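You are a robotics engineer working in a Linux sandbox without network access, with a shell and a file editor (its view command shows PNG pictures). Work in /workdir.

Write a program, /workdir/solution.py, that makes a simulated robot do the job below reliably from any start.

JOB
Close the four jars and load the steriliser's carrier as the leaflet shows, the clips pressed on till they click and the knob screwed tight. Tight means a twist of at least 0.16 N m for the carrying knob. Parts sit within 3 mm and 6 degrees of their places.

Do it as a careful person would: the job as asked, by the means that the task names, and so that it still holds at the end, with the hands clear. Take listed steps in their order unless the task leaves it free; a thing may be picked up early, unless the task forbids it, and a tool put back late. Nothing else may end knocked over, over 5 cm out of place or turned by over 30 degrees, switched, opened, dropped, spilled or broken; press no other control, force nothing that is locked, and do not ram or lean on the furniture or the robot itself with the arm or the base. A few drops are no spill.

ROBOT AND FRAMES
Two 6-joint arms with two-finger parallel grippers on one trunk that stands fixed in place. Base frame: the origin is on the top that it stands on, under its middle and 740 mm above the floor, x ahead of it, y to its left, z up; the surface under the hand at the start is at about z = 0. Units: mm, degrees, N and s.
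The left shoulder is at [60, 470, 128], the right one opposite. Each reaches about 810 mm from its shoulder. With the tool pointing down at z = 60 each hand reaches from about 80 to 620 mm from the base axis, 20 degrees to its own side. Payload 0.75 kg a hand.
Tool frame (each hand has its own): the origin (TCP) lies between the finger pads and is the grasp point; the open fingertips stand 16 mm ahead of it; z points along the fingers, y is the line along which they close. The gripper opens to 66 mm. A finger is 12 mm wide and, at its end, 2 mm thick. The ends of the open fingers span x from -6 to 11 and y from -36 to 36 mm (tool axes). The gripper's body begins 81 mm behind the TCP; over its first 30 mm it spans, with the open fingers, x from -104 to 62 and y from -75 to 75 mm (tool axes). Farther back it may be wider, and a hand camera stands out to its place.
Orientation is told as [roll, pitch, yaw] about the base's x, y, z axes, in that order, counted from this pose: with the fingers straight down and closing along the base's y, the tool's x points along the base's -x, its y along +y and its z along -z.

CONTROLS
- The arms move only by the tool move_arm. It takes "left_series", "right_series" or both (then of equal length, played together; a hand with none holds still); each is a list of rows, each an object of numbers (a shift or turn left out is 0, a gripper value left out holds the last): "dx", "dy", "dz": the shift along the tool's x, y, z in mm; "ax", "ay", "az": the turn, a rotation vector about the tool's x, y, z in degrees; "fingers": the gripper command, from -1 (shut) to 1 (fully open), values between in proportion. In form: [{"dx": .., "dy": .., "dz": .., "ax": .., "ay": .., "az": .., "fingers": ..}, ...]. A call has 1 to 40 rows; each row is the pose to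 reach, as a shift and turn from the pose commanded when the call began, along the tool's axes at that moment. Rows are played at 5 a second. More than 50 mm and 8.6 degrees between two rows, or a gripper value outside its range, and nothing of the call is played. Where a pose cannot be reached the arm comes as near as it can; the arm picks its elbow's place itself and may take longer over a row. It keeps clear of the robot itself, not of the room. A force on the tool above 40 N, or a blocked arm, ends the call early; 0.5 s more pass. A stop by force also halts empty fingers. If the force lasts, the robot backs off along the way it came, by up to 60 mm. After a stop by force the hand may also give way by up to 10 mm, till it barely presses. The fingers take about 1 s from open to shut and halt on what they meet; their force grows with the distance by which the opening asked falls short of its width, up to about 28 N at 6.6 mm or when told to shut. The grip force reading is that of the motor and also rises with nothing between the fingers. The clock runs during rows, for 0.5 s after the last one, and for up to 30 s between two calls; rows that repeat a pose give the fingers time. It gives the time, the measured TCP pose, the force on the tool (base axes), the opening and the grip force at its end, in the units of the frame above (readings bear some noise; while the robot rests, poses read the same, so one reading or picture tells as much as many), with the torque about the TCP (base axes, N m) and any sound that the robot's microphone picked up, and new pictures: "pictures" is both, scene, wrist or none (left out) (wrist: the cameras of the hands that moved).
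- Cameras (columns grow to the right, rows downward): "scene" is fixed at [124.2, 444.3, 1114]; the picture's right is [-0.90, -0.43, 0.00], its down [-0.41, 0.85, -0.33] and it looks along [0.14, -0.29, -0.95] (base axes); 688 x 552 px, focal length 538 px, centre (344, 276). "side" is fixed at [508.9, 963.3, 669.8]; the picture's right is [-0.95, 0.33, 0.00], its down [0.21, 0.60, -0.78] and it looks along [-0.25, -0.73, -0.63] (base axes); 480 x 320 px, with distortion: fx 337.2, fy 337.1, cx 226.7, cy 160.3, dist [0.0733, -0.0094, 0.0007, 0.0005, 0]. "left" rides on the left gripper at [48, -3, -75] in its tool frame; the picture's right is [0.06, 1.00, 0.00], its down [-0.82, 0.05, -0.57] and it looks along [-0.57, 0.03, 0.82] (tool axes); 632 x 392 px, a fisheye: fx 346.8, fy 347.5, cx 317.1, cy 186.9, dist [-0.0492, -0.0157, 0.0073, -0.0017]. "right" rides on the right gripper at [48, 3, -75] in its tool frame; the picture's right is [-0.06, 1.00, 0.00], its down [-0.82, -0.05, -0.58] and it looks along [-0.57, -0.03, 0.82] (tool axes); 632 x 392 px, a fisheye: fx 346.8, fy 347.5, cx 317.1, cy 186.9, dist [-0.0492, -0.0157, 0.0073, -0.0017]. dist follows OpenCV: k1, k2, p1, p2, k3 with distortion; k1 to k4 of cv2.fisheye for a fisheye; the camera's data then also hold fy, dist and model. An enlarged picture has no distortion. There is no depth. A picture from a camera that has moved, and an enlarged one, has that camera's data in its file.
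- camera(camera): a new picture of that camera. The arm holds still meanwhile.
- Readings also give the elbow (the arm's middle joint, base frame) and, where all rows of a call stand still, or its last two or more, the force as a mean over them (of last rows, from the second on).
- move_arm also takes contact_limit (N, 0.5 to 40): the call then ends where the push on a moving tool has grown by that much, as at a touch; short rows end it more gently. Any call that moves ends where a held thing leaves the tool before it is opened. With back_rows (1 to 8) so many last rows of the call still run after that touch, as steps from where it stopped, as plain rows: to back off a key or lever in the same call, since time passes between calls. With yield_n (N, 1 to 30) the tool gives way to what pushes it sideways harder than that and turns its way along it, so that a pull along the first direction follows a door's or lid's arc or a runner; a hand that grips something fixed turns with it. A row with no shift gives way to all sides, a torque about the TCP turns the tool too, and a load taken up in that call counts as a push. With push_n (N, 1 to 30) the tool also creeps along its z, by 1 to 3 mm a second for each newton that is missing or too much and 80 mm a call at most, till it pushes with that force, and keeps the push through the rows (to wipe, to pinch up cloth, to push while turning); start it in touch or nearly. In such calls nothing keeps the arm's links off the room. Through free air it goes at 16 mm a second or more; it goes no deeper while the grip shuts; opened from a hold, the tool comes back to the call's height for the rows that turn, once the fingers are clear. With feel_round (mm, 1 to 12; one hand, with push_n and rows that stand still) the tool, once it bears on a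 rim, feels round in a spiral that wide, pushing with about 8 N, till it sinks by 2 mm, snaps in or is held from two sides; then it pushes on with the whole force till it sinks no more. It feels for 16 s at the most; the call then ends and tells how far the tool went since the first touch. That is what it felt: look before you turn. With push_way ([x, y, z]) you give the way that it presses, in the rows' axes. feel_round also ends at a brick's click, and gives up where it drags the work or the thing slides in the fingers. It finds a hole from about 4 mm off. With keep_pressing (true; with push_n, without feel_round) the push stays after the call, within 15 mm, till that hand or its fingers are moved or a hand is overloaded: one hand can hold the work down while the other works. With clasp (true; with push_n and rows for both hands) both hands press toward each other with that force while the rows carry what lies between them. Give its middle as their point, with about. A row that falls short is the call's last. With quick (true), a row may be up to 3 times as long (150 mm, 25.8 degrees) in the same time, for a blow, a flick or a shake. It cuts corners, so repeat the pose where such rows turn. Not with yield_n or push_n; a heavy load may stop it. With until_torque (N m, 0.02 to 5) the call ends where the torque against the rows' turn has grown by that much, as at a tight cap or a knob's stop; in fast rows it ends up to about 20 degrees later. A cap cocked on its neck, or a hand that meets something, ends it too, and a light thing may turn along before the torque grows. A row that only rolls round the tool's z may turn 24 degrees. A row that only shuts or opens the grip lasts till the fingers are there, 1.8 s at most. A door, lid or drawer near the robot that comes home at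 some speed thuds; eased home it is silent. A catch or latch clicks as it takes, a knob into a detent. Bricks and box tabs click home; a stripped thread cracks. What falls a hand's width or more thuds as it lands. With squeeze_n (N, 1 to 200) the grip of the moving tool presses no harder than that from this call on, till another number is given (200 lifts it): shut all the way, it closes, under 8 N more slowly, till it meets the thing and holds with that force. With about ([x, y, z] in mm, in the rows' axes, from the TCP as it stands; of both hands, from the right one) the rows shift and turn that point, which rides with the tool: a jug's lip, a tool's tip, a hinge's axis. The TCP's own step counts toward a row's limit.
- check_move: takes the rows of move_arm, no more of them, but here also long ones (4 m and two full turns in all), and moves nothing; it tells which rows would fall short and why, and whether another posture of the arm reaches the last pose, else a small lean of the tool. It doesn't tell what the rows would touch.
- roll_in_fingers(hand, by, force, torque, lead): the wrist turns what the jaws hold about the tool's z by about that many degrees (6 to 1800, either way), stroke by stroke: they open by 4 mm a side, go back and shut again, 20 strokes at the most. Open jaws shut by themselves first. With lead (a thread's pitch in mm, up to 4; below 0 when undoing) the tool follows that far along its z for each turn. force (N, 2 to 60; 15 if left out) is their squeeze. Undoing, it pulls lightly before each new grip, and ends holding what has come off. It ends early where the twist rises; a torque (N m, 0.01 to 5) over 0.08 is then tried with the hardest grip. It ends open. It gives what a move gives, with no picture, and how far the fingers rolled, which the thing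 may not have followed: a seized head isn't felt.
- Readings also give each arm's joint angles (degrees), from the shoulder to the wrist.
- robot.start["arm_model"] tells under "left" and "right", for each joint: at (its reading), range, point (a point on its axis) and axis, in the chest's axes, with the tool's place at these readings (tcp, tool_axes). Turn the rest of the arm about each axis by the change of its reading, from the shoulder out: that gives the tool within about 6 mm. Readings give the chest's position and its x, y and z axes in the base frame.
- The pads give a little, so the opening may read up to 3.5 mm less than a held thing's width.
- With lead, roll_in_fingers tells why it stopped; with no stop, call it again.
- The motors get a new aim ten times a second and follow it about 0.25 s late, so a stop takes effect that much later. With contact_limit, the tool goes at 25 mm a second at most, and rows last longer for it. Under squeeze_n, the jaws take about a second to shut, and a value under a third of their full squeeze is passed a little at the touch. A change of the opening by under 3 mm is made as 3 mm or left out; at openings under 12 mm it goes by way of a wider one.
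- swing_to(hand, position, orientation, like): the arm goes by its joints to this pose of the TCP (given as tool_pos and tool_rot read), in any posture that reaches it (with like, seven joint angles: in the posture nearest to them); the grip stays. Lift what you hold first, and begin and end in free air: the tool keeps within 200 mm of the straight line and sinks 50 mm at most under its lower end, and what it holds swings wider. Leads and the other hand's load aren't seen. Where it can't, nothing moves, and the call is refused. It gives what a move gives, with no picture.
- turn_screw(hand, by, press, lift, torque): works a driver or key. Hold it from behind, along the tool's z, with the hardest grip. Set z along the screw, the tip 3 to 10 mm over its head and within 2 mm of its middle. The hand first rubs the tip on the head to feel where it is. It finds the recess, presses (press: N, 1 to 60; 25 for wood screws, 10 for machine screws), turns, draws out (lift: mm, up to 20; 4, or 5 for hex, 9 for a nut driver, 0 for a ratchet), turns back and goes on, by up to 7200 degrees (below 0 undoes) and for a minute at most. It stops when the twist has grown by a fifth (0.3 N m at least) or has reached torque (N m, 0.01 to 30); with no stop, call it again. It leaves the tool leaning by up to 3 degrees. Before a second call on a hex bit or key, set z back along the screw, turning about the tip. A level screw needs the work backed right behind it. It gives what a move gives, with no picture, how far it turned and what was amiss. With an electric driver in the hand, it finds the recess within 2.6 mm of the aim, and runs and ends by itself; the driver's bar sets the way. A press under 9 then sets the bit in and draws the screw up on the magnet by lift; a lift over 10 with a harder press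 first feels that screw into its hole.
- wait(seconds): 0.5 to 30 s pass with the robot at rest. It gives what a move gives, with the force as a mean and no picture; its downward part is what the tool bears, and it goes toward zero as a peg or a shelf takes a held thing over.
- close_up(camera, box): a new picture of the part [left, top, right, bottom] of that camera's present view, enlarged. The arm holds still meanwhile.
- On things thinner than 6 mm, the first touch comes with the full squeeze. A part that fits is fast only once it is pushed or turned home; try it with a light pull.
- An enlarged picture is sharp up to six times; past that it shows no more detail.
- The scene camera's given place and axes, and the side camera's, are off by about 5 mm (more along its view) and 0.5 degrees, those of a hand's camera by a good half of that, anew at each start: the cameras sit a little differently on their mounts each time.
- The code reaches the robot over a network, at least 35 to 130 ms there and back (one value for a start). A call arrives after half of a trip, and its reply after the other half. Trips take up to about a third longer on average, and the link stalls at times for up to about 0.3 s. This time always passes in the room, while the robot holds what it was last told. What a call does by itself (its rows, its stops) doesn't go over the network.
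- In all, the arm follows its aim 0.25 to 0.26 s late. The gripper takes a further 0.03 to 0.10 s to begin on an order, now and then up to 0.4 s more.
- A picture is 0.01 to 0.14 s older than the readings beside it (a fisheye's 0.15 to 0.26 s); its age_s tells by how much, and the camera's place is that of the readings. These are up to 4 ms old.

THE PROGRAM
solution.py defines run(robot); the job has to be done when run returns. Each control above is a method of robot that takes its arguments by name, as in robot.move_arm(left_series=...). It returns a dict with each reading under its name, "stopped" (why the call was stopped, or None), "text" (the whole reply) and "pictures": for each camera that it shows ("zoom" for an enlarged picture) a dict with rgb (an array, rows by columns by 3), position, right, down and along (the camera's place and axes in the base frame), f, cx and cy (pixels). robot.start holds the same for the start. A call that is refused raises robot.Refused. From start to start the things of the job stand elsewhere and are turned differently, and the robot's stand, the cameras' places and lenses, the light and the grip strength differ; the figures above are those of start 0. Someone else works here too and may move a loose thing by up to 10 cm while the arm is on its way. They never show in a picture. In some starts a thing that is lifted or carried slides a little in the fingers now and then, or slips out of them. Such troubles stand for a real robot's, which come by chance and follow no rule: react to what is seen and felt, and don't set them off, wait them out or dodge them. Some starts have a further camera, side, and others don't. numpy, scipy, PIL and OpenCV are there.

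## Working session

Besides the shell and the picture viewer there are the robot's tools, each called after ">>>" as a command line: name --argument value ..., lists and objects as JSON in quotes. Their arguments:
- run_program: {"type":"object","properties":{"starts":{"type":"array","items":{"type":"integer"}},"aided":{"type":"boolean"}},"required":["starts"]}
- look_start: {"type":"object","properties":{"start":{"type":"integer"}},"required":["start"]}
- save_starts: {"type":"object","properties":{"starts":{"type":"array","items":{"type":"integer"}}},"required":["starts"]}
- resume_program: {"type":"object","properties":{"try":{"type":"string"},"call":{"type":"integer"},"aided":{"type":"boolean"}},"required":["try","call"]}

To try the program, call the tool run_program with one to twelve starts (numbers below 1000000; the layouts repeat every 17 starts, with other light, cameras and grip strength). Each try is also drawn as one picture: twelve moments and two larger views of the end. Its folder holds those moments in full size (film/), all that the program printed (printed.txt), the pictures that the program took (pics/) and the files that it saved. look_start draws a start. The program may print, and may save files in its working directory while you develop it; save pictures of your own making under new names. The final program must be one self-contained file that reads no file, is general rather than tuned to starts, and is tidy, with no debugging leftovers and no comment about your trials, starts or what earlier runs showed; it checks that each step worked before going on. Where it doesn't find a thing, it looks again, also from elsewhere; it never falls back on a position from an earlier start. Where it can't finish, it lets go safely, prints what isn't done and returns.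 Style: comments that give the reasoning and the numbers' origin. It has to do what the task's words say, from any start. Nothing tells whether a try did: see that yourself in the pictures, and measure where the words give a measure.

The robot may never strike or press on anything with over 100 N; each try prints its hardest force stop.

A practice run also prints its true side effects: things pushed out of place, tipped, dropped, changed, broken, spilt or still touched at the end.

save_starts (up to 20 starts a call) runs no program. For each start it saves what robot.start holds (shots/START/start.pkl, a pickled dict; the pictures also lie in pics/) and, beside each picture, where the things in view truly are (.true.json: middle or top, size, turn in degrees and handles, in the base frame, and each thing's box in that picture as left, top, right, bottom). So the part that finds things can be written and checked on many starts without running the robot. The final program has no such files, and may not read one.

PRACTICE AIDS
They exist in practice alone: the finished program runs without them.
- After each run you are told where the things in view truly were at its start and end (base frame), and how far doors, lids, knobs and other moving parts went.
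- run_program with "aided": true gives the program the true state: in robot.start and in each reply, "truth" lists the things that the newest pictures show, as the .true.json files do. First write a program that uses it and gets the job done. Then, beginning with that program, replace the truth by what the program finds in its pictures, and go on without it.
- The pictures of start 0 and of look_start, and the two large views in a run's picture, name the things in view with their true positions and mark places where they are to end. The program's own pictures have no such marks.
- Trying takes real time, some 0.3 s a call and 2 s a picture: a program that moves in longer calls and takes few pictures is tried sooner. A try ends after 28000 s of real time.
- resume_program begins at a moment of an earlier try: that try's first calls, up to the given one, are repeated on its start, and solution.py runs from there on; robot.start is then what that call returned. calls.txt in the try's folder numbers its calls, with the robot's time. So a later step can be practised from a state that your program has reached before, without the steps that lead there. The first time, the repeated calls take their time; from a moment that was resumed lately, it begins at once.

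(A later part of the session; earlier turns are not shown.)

View /tmp/m.png

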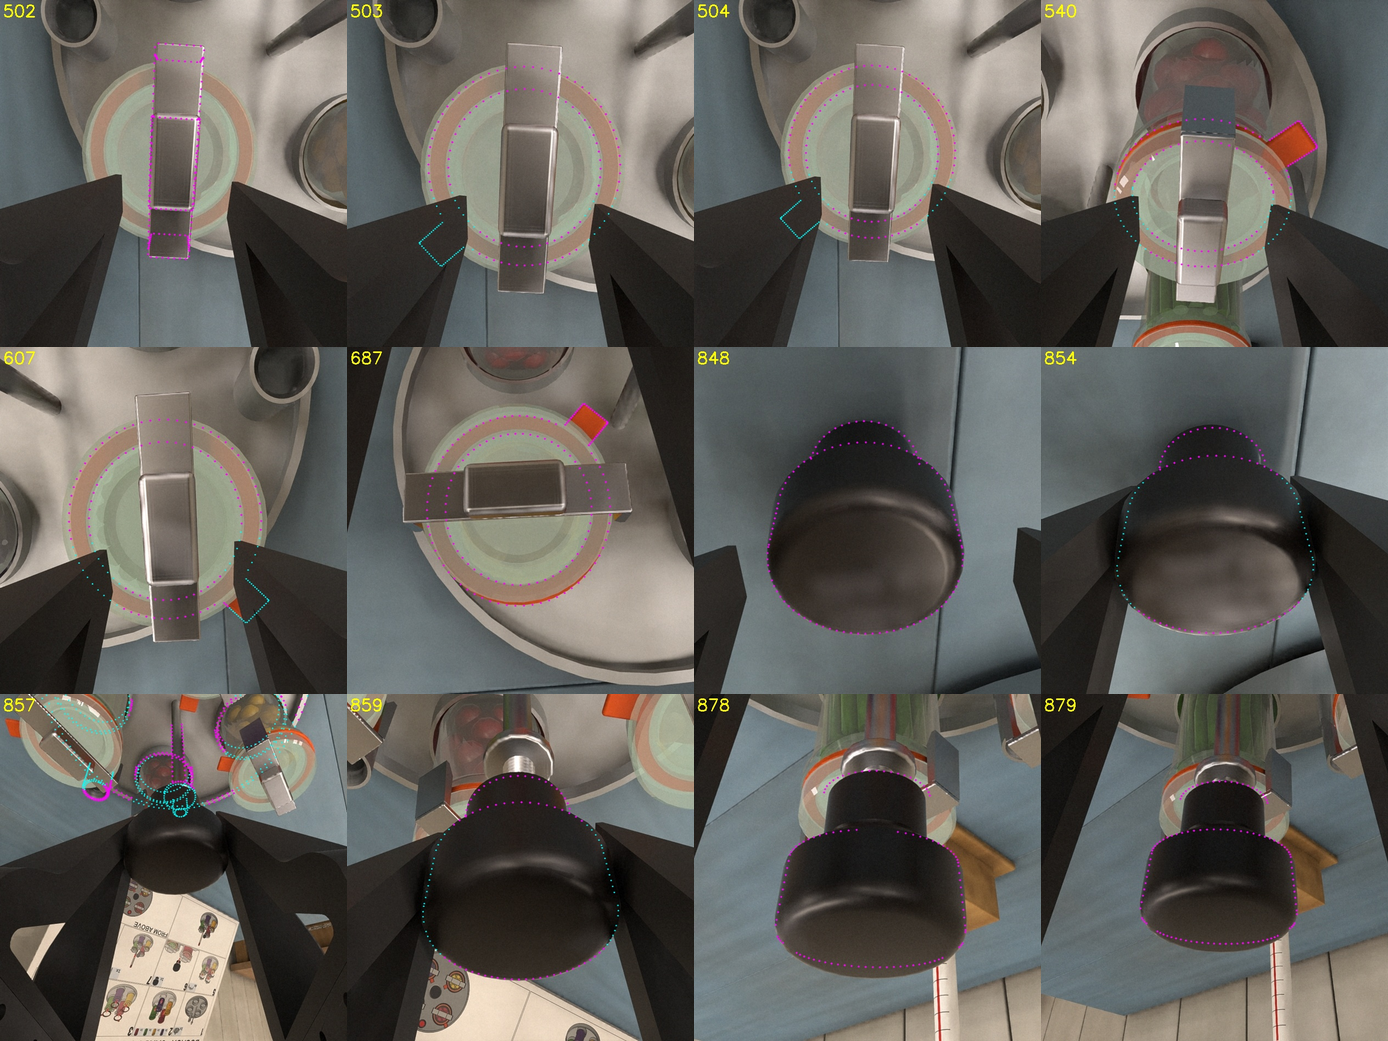

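```bash
cd /workdir; wc -l src/*; cat mk.sh
```

```text
   113 src/a_geometry.py
   103 src/b_camera.py
   314 src/c_arm.py
   140 src/d_room.py
   221 src/e_edges.py
    98 src/f_shapes.py
   179 src/g_find.py
   284 src/h_bench.py
   218 src/i_plan.py
   228 src/j_hands.py
   371 src/k_job.py
  2269 total
#!/bin/bash
cd /workdir; cat src/[a-z]_*.py "$@" dev/rec.py > solution.py; python3 -c "import ast;ast.parse(open('solution.py').read())"
```

```bash
cd /workdir; cat src/a_geometry.py src/b_camera.py src/c_arm.py
```

```text
"""Close four preserving jars and load the steriliser's carrier.

Units are mm, degrees and N. A pose is a 4 x 4 matrix; most helpers also take stacks of poses.
The world frame is the robot's base frame, with z = 0 on the table.
"""
import copy
import functools
import itertools

import cv2
import numpy as np
from scipy import ndimage, optimize
from scipy.spatial.transform import Rotation


class Trouble(Exception):
    """A step did not go as planned; the caller looks again and retries."""


class Lost(Trouble):
    """A thing is not where it was thought to be."""

    def __init__(self, thing):
        super().__init__(f"the {thing.kind.name} is not where it was")
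        self.thing = thing


# ---------------------------------------------------------------------------------------------
# Geometry
# ---------------------------------------------------------------------------------------------

def turn(axis, angle):
    """The pose that turns about the axis 'x', 'y' or 'z'."""
    angle = np.radians(angle)
    i, j = {"x": (1, 2), "y": (2, 0), "z": (0, 1)}[axis]
    pose = np.tile(np.eye(4), np.shape(angle) + (1, 1))
    pose[..., i, i] = pose[..., j, j] = np.cos(angle)
    pose[..., j, i] = np.sin(angle)
    pose[..., i, j] = -np.sin(angle)
    return pose


def shift(x=0.0, y=0.0, z=0.0):
    offset = np.stack(np.broadcast_arrays(x, y, z), -1)
    pose = np.tile(np.eye(4), offset.shape[:-1] + (1, 1))
    pose[..., :3, 3] = offset
    return pose


def to_pose(six):
    """The pose of a shift and a rotation vector, six numbers in all."""
    six = np.asarray(six, float)
    pose = shift(six[..., 0], six[..., 1], six[..., 2])
    turns = Rotation.from_rotvec(np.radians(six[..., 3:]).reshape(-1, 3)).as_matrix()
    pose[..., :3, :3] = turns.reshape(six.shape[:-1] + (3, 3))
    return pose


def to_six(pose):
    turns = Rotation.from_matrix(pose[..., :3, :3].reshape(-1, 3, 3)).as_rotvec(degrees=True)
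    return np.concatenate([pose[..., :3, 3], turns.reshape(pose.shape[:-2] + (3,))], -1)


def inverse(pose):
    return np.linalg.inv(pose)


def apply(pose, points):
    """Points (n x 3) carried by a pose, or by each pose of a stack."""
    return np.asarray(points, float) @ np.swapaxes(pose[..., :3, :3], -1, -2) + pose[..., None, :3, 3]


def nudge(pose, six):
    """The pose shifted along, and turned in place about, the axes of its parent frame."""
    step = to_pose(six)
    moved = step @ pose
    moved[..., :3, 3] = pose[..., :3, 3] + step[..., :3, 3]
    return moved


def gap(pose, start):
    """The six numbers with which nudge() takes start to pose."""
    step = pose @ inverse(start)
    step[..., :3, 3] = pose[..., :3, 3] - start[..., :3, 3]
    return to_six(step)


def length(vectors):
    return np.linalg.norm(vectors, axis=-1)


def unit(vectors):
    return vectors / (length(vectors)[..., None] + 1e-12)


def wrap(angle, period=360.0):
    return (angle + period / 2) % period - period / 2


def bearing(vector):
    return np.degrees(np.arctan2(vector[..., 1], vector[..., 0]))


def lean(pose):
    """The angle between a pose's z axis and the vertical."""
    return np.degrees(np.arccos(np.clip(pose[..., 2, 2], -1, 1)))


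def grid(*axes):
    """All combinations of the given values, one in each row."""
    return np.stack(np.meshgrid(*axes, indexing="ij"), -1).reshape(-1, len(axes)).astype(float)


# ---------------------------------------------------------------------------------------------
# Cameras
# ---------------------------------------------------------------------------------------------

class View:
    """One picture with its lens and its pose (x right, y down, z along the view)."""

    def __init__(self, picture):
        self.rgb = np.ascontiguousarray(picture["rgb"])
        self.pose = shift(*picture["position"])
        axes = np.transpose([picture["right"], picture["down"], picture["along"]])
        self.pose[:3, :3] = Rotation.from_matrix(axes).as_matrix()
        self.focal = np.array([picture["f"], picture.get("fy", picture["f"])], float)
        self.centre = np.array([picture["cx"], picture["cy"]], float)
        self.fisheye = picture["dist"] if picture.get("model") == "fisheye" else None
        self.hidden = np.zeros(self.rgb.shape[:2], bool)    # pixels that show the robot itself
        self.layers = {}

    def layer(self, name, make):
        """An image worked out from the picture, made only once."""
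        if name not in self.layers:
            self.layers[name] = make()
        return self.layers[name]

    @property
    def colours(self):
        return self.layer("colours", lambda: self.rgb.astype(np.float32))

    @property
    def eye(self):
        return self.pose[:3, 3]

    @property
    def size(self):
        return np.array(self.rgb.shape[1::-1])

    def at(self, pose):
        """The same picture, taken to have been shot from another pose."""
        other = copy.copy(self)
        other.pose, other.layers = pose, dict(self.layers)
        return other

    def scale(self, pose):
        """Pixels per mm at this place."""
        return self.focal[0] / length(pose[:3, 3] - self.eye)

    def bend(self, angle):
        """The fisheye's radius, in focal lengths, for a ray at this angle (radians)."""
        return angle * np.polyval([*self.fisheye[::-1], 1.0], angle * angle)

    def pixels(self, points):
        local = (np.asarray(points, float) - self.eye) @ self.pose[:3, :3]
        if self.fisheye is None:
            flat = local[..., :2] / np.maximum(local[..., 2:], 1e-3)
        else:
            # The lens polynomial holds only a little beyond the picture's corners (1.15 rad).
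            angle = np.arctan2(length(local[..., :2]), local[..., 2])
            radius = np.where(angle < 1.3, self.bend(angle), angle)
            flat = unit(local[..., :2]) * radius[..., None]
        return flat * self.focal + self.centre

    def rays(self, pixels):
        flat = (np.asarray(pixels, float) - self.centre) / self.focal
        if self.fisheye is not None:
            radius = angle = length(flat)[..., None] + 1e-9
            for _ in range(8):
                angle = angle * radius / self.bend(angle)
            flat = unit(flat) * np.tan(angle)
        return unit(np.concatenate([flat, np.ones_like(flat[..., :1])], -1)) @ self.pose[:3, :3].T

    def on_level(self, pixels, height):
        """Where the rays of these pixels meet the level plane at this height."""
        rays = self.rays(pixels)
        return self.eye + rays * (height - self.eye[2]) / np.minimum(rays[..., 2:], -1e-3)

    def shows(self, pixels, border=3):
        """Which pixels lie in the picture and not on the robot."""
        inside = np.all((pixels >= border) & (pixels < self.size - 1 - border), -1)
        return inside & ~self.sample(self.hidden, pixels)

    def sample(self, image, pixels):
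        cells = np.clip(np.rint(pixels), 0, self.size - 1).astype(int)
        return image[cells[..., 1], cells[..., 0]]

    def hide(self, points, margin):
        """Mark the convex hull of these points, widened by margin pixels, as robot."""
        hull = cv2.convexHull(np.clip(self.pixels(points), -2e4, 2e4).astype(np.int32))
        mask = self.hidden.astype(np.uint8)
        cv2.fillConvexPoly(mask, hull, 1)
        cv2.polylines(mask, [hull], True, 1, max(1, int(2 * margin)))
        self.hidden = mask > 0

    def box_round(self, points, margin, aspect):
        """A close-up box of this width-to-height ratio that holds the points, as far as it can."""
        pixels = np.clip(self.pixels(points), 0, self.size)
        low, high = pixels.min(0) - margin, pixels.max(0) + margin
        # Enlarging more than six times shows no more detail.
        width = max(high[0] - low[0], (high[1] - low[1]) * aspect, self.size[0] / 6)
        span = np.minimum([width, width / aspect], self.size)
        low = np.clip((low + high - span) / 2, 0, self.size - span)
        return [int(v) for v in (*low, *(low + span))]


# ---------------------------------------------------------------------------------------------
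# Arms
# ---------------------------------------------------------------------------------------------

# Link lengths and joint ranges as robot.start["arm_model"] gives them. Joints are counted here so
# that both arms share one chain; MIRROR turns them into the left arm's readings.
SHOULDERS = {"left": shift(60, 470, 128), "right": shift(60, -470, 128)}
MIRROR = {"left": np.array([-1, 1, 1, -1, 1, -1]), "right": np.ones(6)}
ELBOW_OFFSET, UPPER_ARM, FOREARM, HAND_LENGTH = 59.55, 300.0, 300.0, 200.0
FINGERS_DOWN = turn("y", 180)       # the tool pose that reads as roll = pitch = yaw = 0
FULL_OPENING = 66.0

# The joints are kept some degrees inside their ranges, which leaves room for the lead of the aim.
# The elbow is also kept from stretching out and the wrist from straightening, where a small move
# of the tool takes a large one of the joints.
JOINT_LOW = np.array([-165, -95, 26, -160, 14, -166])
JOINT_HIGH = np.array([165, 64, 168, 160, 120, 166])

STIFFNESS = np.array([1.5, 4.6, 4.2, 1.5, 3.0, 1.5])    # N m per degree, from pressing on the table

# Rough link masses (kg). They only give the shape of the gravity load; its effect is learnt.
UPPER_ARM_MASS, FOREARM_MASS, HAND_MASS = 0.8, 0.95, 1.1


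def chain(joints):
    """The poses of the upper arm, forearm and tool, seen from the shoulder."""
    q = np.moveaxis(np.asarray(joints, float), -1, 0)
    upper = turn("z", q[0]) @ turn("y", q[1])
    fore = upper @ shift(ELBOW_OFFSET, 0, UPPER_ARM) @ turn("y", q[2] - 90)
    wrist = fore @ shift(FOREARM) @ turn("x", q[3]) @ turn("y", q[4]) @ turn("x", q[5])
    return upper, fore, wrist @ shift(HAND_LENGTH) @ turn("y", 90)


def solve_chain(tool):
    """The joints, elbow up and wrist bent down, for tool poses seen from the shoulder.

    Out of reach the elbow comes out straight, which JOINT_LOW rules out.
    """
    wrist = tool[..., :3, 3] - HAND_LENGTH * tool[..., :3, 2]
    upper = np.hypot(ELBOW_OFFSET, UPPER_ARM)
    crank = np.arctan2(ELBOW_OFFSET, UPPER_ARM)
    bend = np.arccos(np.clip((length(wrist) ** 2 - upper ** 2 - FOREARM ** 2) / (2 * upper * FOREARM), -1, 1))
    rise = (np.arctan2(length(wrist[..., :2]), wrist[..., 2])
            - np.arctan2(FOREARM * np.sin(bend), upper + FOREARM * np.cos(bend)))
    waist, shoulder, elbow = bearing(wrist), np.degrees(rise - crank), np.degrees(bend + crank)
    rest = turn("y", 90 - shoulder - elbow) @ turn("z", -waist) @ tool @ turn("y", -90)
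    hand = np.degrees([np.arctan2(rest[..., 1, 0], -rest[..., 2, 0]),
                       np.arccos(np.clip(rest[..., 0, 0], -1, 1)),
                       np.arctan2(rest[..., 0, 1], rest[..., 0, 2])])
    return np.stack([waist, shoulder, elbow, *hand], -1)


def gravity_load(joints):
    """The torque (N m) that the arm's own weight puts on each joint."""
    upper, fore, tool = chain(joints)
    elbow, wrist = fore[..., :3, 3], tool[..., :3, 3] - HAND_LENGTH * tool[..., :3, 2]
    hand = wrist + 0.42 * HAND_LENGTH * tool[..., :3, 2]
    forearm = 0.4 * elbow + 0.6 * wrist
    on_wrist = HAND_MASS * (hand - wrist)
    on_elbow = HAND_MASS * (hand - elbow) + FOREARM_MASS * (forearm - elbow)
    on_shoulder = HAND_MASS * hand + FOREARM_MASS * forearm + UPPER_ARM_MASS * 0.7 * elbow
    pitch_axis = (fore @ turn("x", np.asarray(joints)[..., 3]))[..., :3, 1]
    levers = [(on_shoulder, upper[..., :3, 1]), (on_elbow, upper[..., :3, 1]),
              (on_wrist, fore[..., :3, 0]), (on_wrist, pitch_axis)]
    loads = [np.sum(np.cross(lever, [0, 0, -9.81e-3]) * axis, -1) for lever, axis in levers]
    return np.stack([0 * loads[0], *loads, 0 * loads[0]], -1)


def jacobian(joints):
    """The tool's shift and turn (rows) for one degree of each joint (columns)."""
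    return gap(chain(joints + 0.01 * np.eye(6))[2], chain(joints)[2]).T / 0.01


def resample(path, pace, gentle=False):
    """A path of joints in even steps of the tool, with short ones at its ends if gentle."""
    tools = chain(path)[2]
    steps = gap(tools[1:], tools[:-1])
    # A row may be 50 mm or 8.6 degrees long, so a degree counts for 5.8 mm.
    way = np.cumsum([0, *np.maximum(length(steps[:, :3]), 5.8 * length(steps[:, 3:])) + 1e-6])
    ends = [0.2, 0.55] if gentle and way[-1] > 3 * pace else []
    marks = np.cumsum([0, *ends, *np.ones(int(way[-1] / pace - 2 * sum(ends)) + 1), *ends[::-1]])
    return np.transpose([np.interp(marks / marks[-1], way / way[-1], joint) for joint in path.T])


class Lead:
    """How far each joint's aim must lie beyond the place where the joint is to come to rest.

    A soft joint hangs under its load and stops short by its friction, which grows with the load
    and depends on the side that it comes from. A Kalman filter learns these three parts, and a
    fourth that holds only nearby, from every free move.
    """

    # Rows that are repeated scatter by this much at the tool (mm and degrees).
    SCATTER = np.array([0.8, 0.8, 1.4, 0.2, 0.2, 0.15])

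    def __init__(self):
        # First guesses, from stepping each joint to and fro.
        self.weights = grid([0], [0.15] * 6, [0], [0])
        self.weights[1:3] = [-0.1, 0.3, 0.04, 0], [-0.09, 0.15, 0.04, 0]
        self.weights[3:5, 0] = -0.45, -0.25
        self.doubt = np.diag(np.tile([0.08, 0.12, 0.04, 0.1], 6) ** 2)

    @staticmethod
    def terms(joints, sides):
        load = gravity_load(joints)
        return np.stack([load, sides, sides * np.abs(load), np.ones_like(load)], -1)

    def expect(self, joints, sides):
        return np.sum(self.terms(joints, sides) * self.weights, -1)

    def learn(self, joints, sides, lead, travel, scatter=1.0):
        drift = min(0.01 + 0.003 * travel, 0.08)
        self.doubt += np.diag(np.tile([0, drift / 5, 0, drift], 6) ** 2)
        moved = sides != 0
        terms = (np.eye(6)[:, :, None] * self.terms(joints, sides)).reshape(6, 24)[moved]
        scatter = (np.linalg.pinv(jacobian(joints)) * self.SCATTER * scatter)[moved]
        noise = scatter @ scatter.T + 0.03 ** 2 * np.eye(len(scatter))
        gain = self.doubt @ terms.T @ np.linalg.inv(terms @ self.doubt @ terms.T + noise)
        self.weights += (gain @ (lead[moved] - terms @ self.weights.ravel())).reshape(6, 4)
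        self.doubt -= gain @ terms @ self.doubt


class Arm:
    """One arm with its hand camera. Joints are always those that the motors read."""

    # The readings' error, found by calibration: an offset and a flex under load (degrees per N m)
    # for each joint, then shift and turn of the shoulder and of the camera on the hand.
    OFFSET, FLEX, BASE, MOUNT = slice(0, 6), slice(6, 12), slice(12, 18), slice(18, 24)
    # What this make of arm has in common, and how far one arm may differ from that.
    USUAL = np.array([0, -0.1, 0.25, 0, 0, 0, 0, 0, -0.06, -0.08, -0.02, 0, *[0] * 12])
    SPREAD = np.array([1, 0.6, 0.6, 3, 3, 3, 0.01, 0.03, 0.07, 0.07, 0.07, 0.01,
                       10, 10, 2, 0.3, 0.3, 0.3, 3, 3, 3, 0.35, 0.35, 0.35])

    def __init__(self, robot, side):
        self.robot, self.side = robot, side
        self.lens = View(robot.start["pictures"][side])
        self.mount = inverse(self.read_pose(robot.start)) @ self.lens.pose
        self.errors = self.USUAL.copy()
        self.lead = Lead()
        self.aim = None         # the commanded joints; None while they are not known
        self.goal = None        # the joints at which it was last to settle
        self.take(robot.start)

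    # ----- where the arm is

    def read_pose(self, reply):
        pose = shift(*reply[self.side + "_tool_pos"])
        pose[:3, :3] = Rotation.from_euler("xyz", reply[self.side + "_tool_rot"], degrees=True).as_matrix()
        return pose @ FINGERS_DOWN

    def read_joints(self, pose):
        return solve_chain(inverse(SHOULDERS[self.side]) @ pose)

    def take(self, reply):
        self.reply = reply
        self.joints = self.read_joints(self.read_pose(reply))
        self.opening = reply[self.side + "_grip_width"]

    def links(self, joints, errors=None):
        """The true poses of the upper arm, forearm and tool for these joint readings."""
        errors = self.errors if errors is None else errors
        true = joints + errors[..., self.OFFSET] + errors[..., self.FLEX] * gravity_load(joints)
        base = SHOULDERS[self.side] @ to_pose(errors[..., self.BASE])
        return [base @ link for link in chain(true)]

    def tool(self, joints=None):
        return self.links(self.joints if joints is None else joints)[2]

    def camera(self, joints, errors=None):
        errors = self.errors if errors is None else errors
        return self.links(joints, errors)[2] @ nudge(self.mount, errors[..., self.MOUNT])

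    def solve(self, tool):
        """The joint readings at which the tool truly has this pose."""
        base = SHOULDERS[self.side] @ to_pose(self.errors[self.BASE])
        joints = solve_chain(inverse(base) @ tool) - self.errors[self.OFFSET]
        return joints - self.errors[self.FLEX] * gravity_load(joints)

    @staticmethod
    def allows(joints):
        return np.all((joints >= JOINT_LOW) & (joints <= JOINT_HIGH), -1)

    def without_fingers(self, view, opening):
        levels = [16, -20, -58]
        spans = np.transpose([*finger_outline(opening, levels), levels])
        corners = np.vstack([grid(span[:2], span[2:4], span[4:]) for span in spans])
        view = view.at(self.camera(self.joints))
        for side in (1, -1):
            view.hide(apply(self.tool(), corners * [1, side, 1]), 0.02 * view.focal[0])
        return view

    def picture(self, points=None, margin=25):
        """An enlarged picture of these points, or else the whole view, with the fingers masked."""
        if points is None:
            shot = self.robot.camera(camera=self.side)["pictures"][self.side]
        else:
            box = self.lens.at(self.camera(self.joints)).box_round(points, margin, 1.0)
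            shot = self.robot.close_up(camera=self.side, box=box)["pictures"]["zoom"]
        return self.without_fingers(View(shot), self.opening)

    # ----- moving

    def swing(self, aim):
        """Set the joints' aims outright. Rows meet their pose only to about 1 mm; this repeats to 0.3."""
        pose = SHOULDERS[self.side] @ chain(aim)[2]
        angles = Rotation.from_matrix((pose @ FINGERS_DOWN)[:3, :3]).as_euler("xyz", degrees=True)
        like = np.insert(aim * MIRROR[self.side], 2, 0.0)
        try:
            self.take(self.robot.swing_to(hand=self.side, position=pose[:3, 3].tolist(),
                                          orientation=angles.tolist(), like=like.tolist()))
        except self.robot.Refused:
            if self.aim is None:
                raise
            self.send(resample(np.array([self.aim, aim]), 6)[1:])
        self.aim = None if self.reply["stopped"] else aim
        return self.reply["stopped"]

    def anchor(self):
        """Make the commanded pose known: rows are relative to it, and a stop changes it."""
        aim = self.joints + self.lead.expect(self.joints, np.zeros(6))
        self.swing(aim)
        self.aim = aim

    def send(self, aims, fingers=None, **options):
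        """Play one row for each aim. Tells why the robot stopped early, if it did."""
        tools = chain(np.vstack([self.aim, aims]))[2]
        rows = [dict(zip(("dx", "dy", "dz", "ax", "ay", "az"), row.tolist()))
                for row in to_six(inverse(tools[0]) @ tools[1:])]
        if fingers is not None:
            rows = [dict(row, fingers=fingers) for row in rows]
        self.take(self.robot.move_arm(**{self.side + "_series": rows}, **options))
        self.aim = None if self.reply["stopped"] else aims[-1]
        return self.reply["stopped"]

    def follow(self, path, pace=40.0, learn=True, **options):
        """Run along a path of joints, at about pace mm a row, with each joint's lead added."""
        if self.aim is None:
            self.anchor()
        path = resample(np.vstack([self.joints, path]), pace, gentle=True)
        sides = np.zeros_like(path)
        for i in range(1, len(path)):
            # A joint that has next to no way left is not worth turning back.
            needed = np.abs(path[i - 1:] - path[i - 1]).max(0) > 0.05
            sides[i] = np.where(needed, np.sign(path[i] - path[i - 1]), sides[i - 1])
        aims = np.vstack([self.aim, (path + self.lead.expect(path, sides))[1:]])
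        # Where a joint turns back its lead jumps, which can make a row too long.
        aims = np.vstack([resample(aims[i:i + 2], 47)[1:] for i in range(len(aims) - 1)] + [aims[-1]])
        # Calls are short enough for their turn to stay under half a circle.
        for part in np.array_split(aims, (len(aims) - 1) // 22 + 1):
            if self.send(part, **options):
                return self.reply["stopped"]
        if learn:
            # Only a joint that has come a fair way from one side shows its friction.
            sides = sides[-1] * (np.abs(path[-4:] - path[-1]).max(0) > 0.25)
            self.lead.learn(self.joints, sides, self.aim - self.joints, np.abs(path[-1] - path[0]).sum())
        return None

    def go(self, path, pace=40.0):
        """Follow a path through free air."""
        stopped = self.follow(path, pace)
        if stopped:
            raise Trouble(f"the {self.side} arm was stopped: {stopped}")

    def line(self, tool):
        """The joints along the straight line from the tool's present pose to this one."""
        start = self.tool()
        return self.solve(nudge(start, np.linspace(0, 1, 9)[1:, None] * gap(tool, start)))

    def settle(self, tool, point, away, within, tries=6):
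        """Bring a point that rides with the tool to its place, coming from the direction away.

        Tiny corrections are lost in the joints' friction, so each try backs every joint off by
        about half a degree and comes in afresh, with the lead learnt from the try before.
        """
        self.goal = self.solve(tool)
        back = self.solve(nudge(tool, [*(7 * away), 0, 0, 0])) - self.goal
        back[[0, 3]] = 0.4, -0.6    # waist and forearm roll, in the senses that cancel at the tool
        back = np.copysign(np.maximum(np.abs(back), 0.4), back)
        for done in range(tries):
            for joints in (self.goal + back, self.goal):
                way = joints - self.joints
                if self.swing(joints + self.lead.expect(joints, np.sign(way))):
                    raise Trouble(f"the {self.side} arm was stopped: {self.reply['stopped']}")
                self.lead.learn(self.joints, np.sign(way) * (np.abs(way) > 0.2), self.aim - self.joints,
                                np.abs(way).sum(), 0.4)
            log('  settle',self.miss(tool, point))  # DEV
            if length(self.miss(tool, point) / within) < 1 + 0.12 * done:
                break

    def advance(self, tool):
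        """Go on the way that the arm has settled, with the same leads."""
        goal, self.goal = self.goal, self.solve(tool)
        return self.swing(self.aim + self.goal - goal)

    def bear_down(self, force):
        """Add this much (N) to the downward push. Only aiming lower would push outward as well."""
        torques = -force * jacobian(self.joints)[2] * np.degrees(1e-3)
        return self.swing(self.aim + torques / STIFFNESS)

    def roll(self, by, pace, **options):
        """Turn the last joint alone, by pace degrees a row."""
        angles = np.linspace(0, by, int(abs(by) / pace) + 2)[1:]
        return self.send(self.aim + angles[:, None] * np.eye(6)[5], **options)

    def miss(self, tool, point):
        """How far a point that rides with the tool is from where this pose would have it."""
        return (apply(self.tool(), [point]) - apply(tool, [point]))[0]

    def set_fingers(self, opening, squeeze=200):
        if self.aim is None:
            self.anchor()
        self.send(np.tile(self.aim, (3, 1)), float(2 * opening / FULL_OPENING - 1), squeeze_n=squeeze)
```

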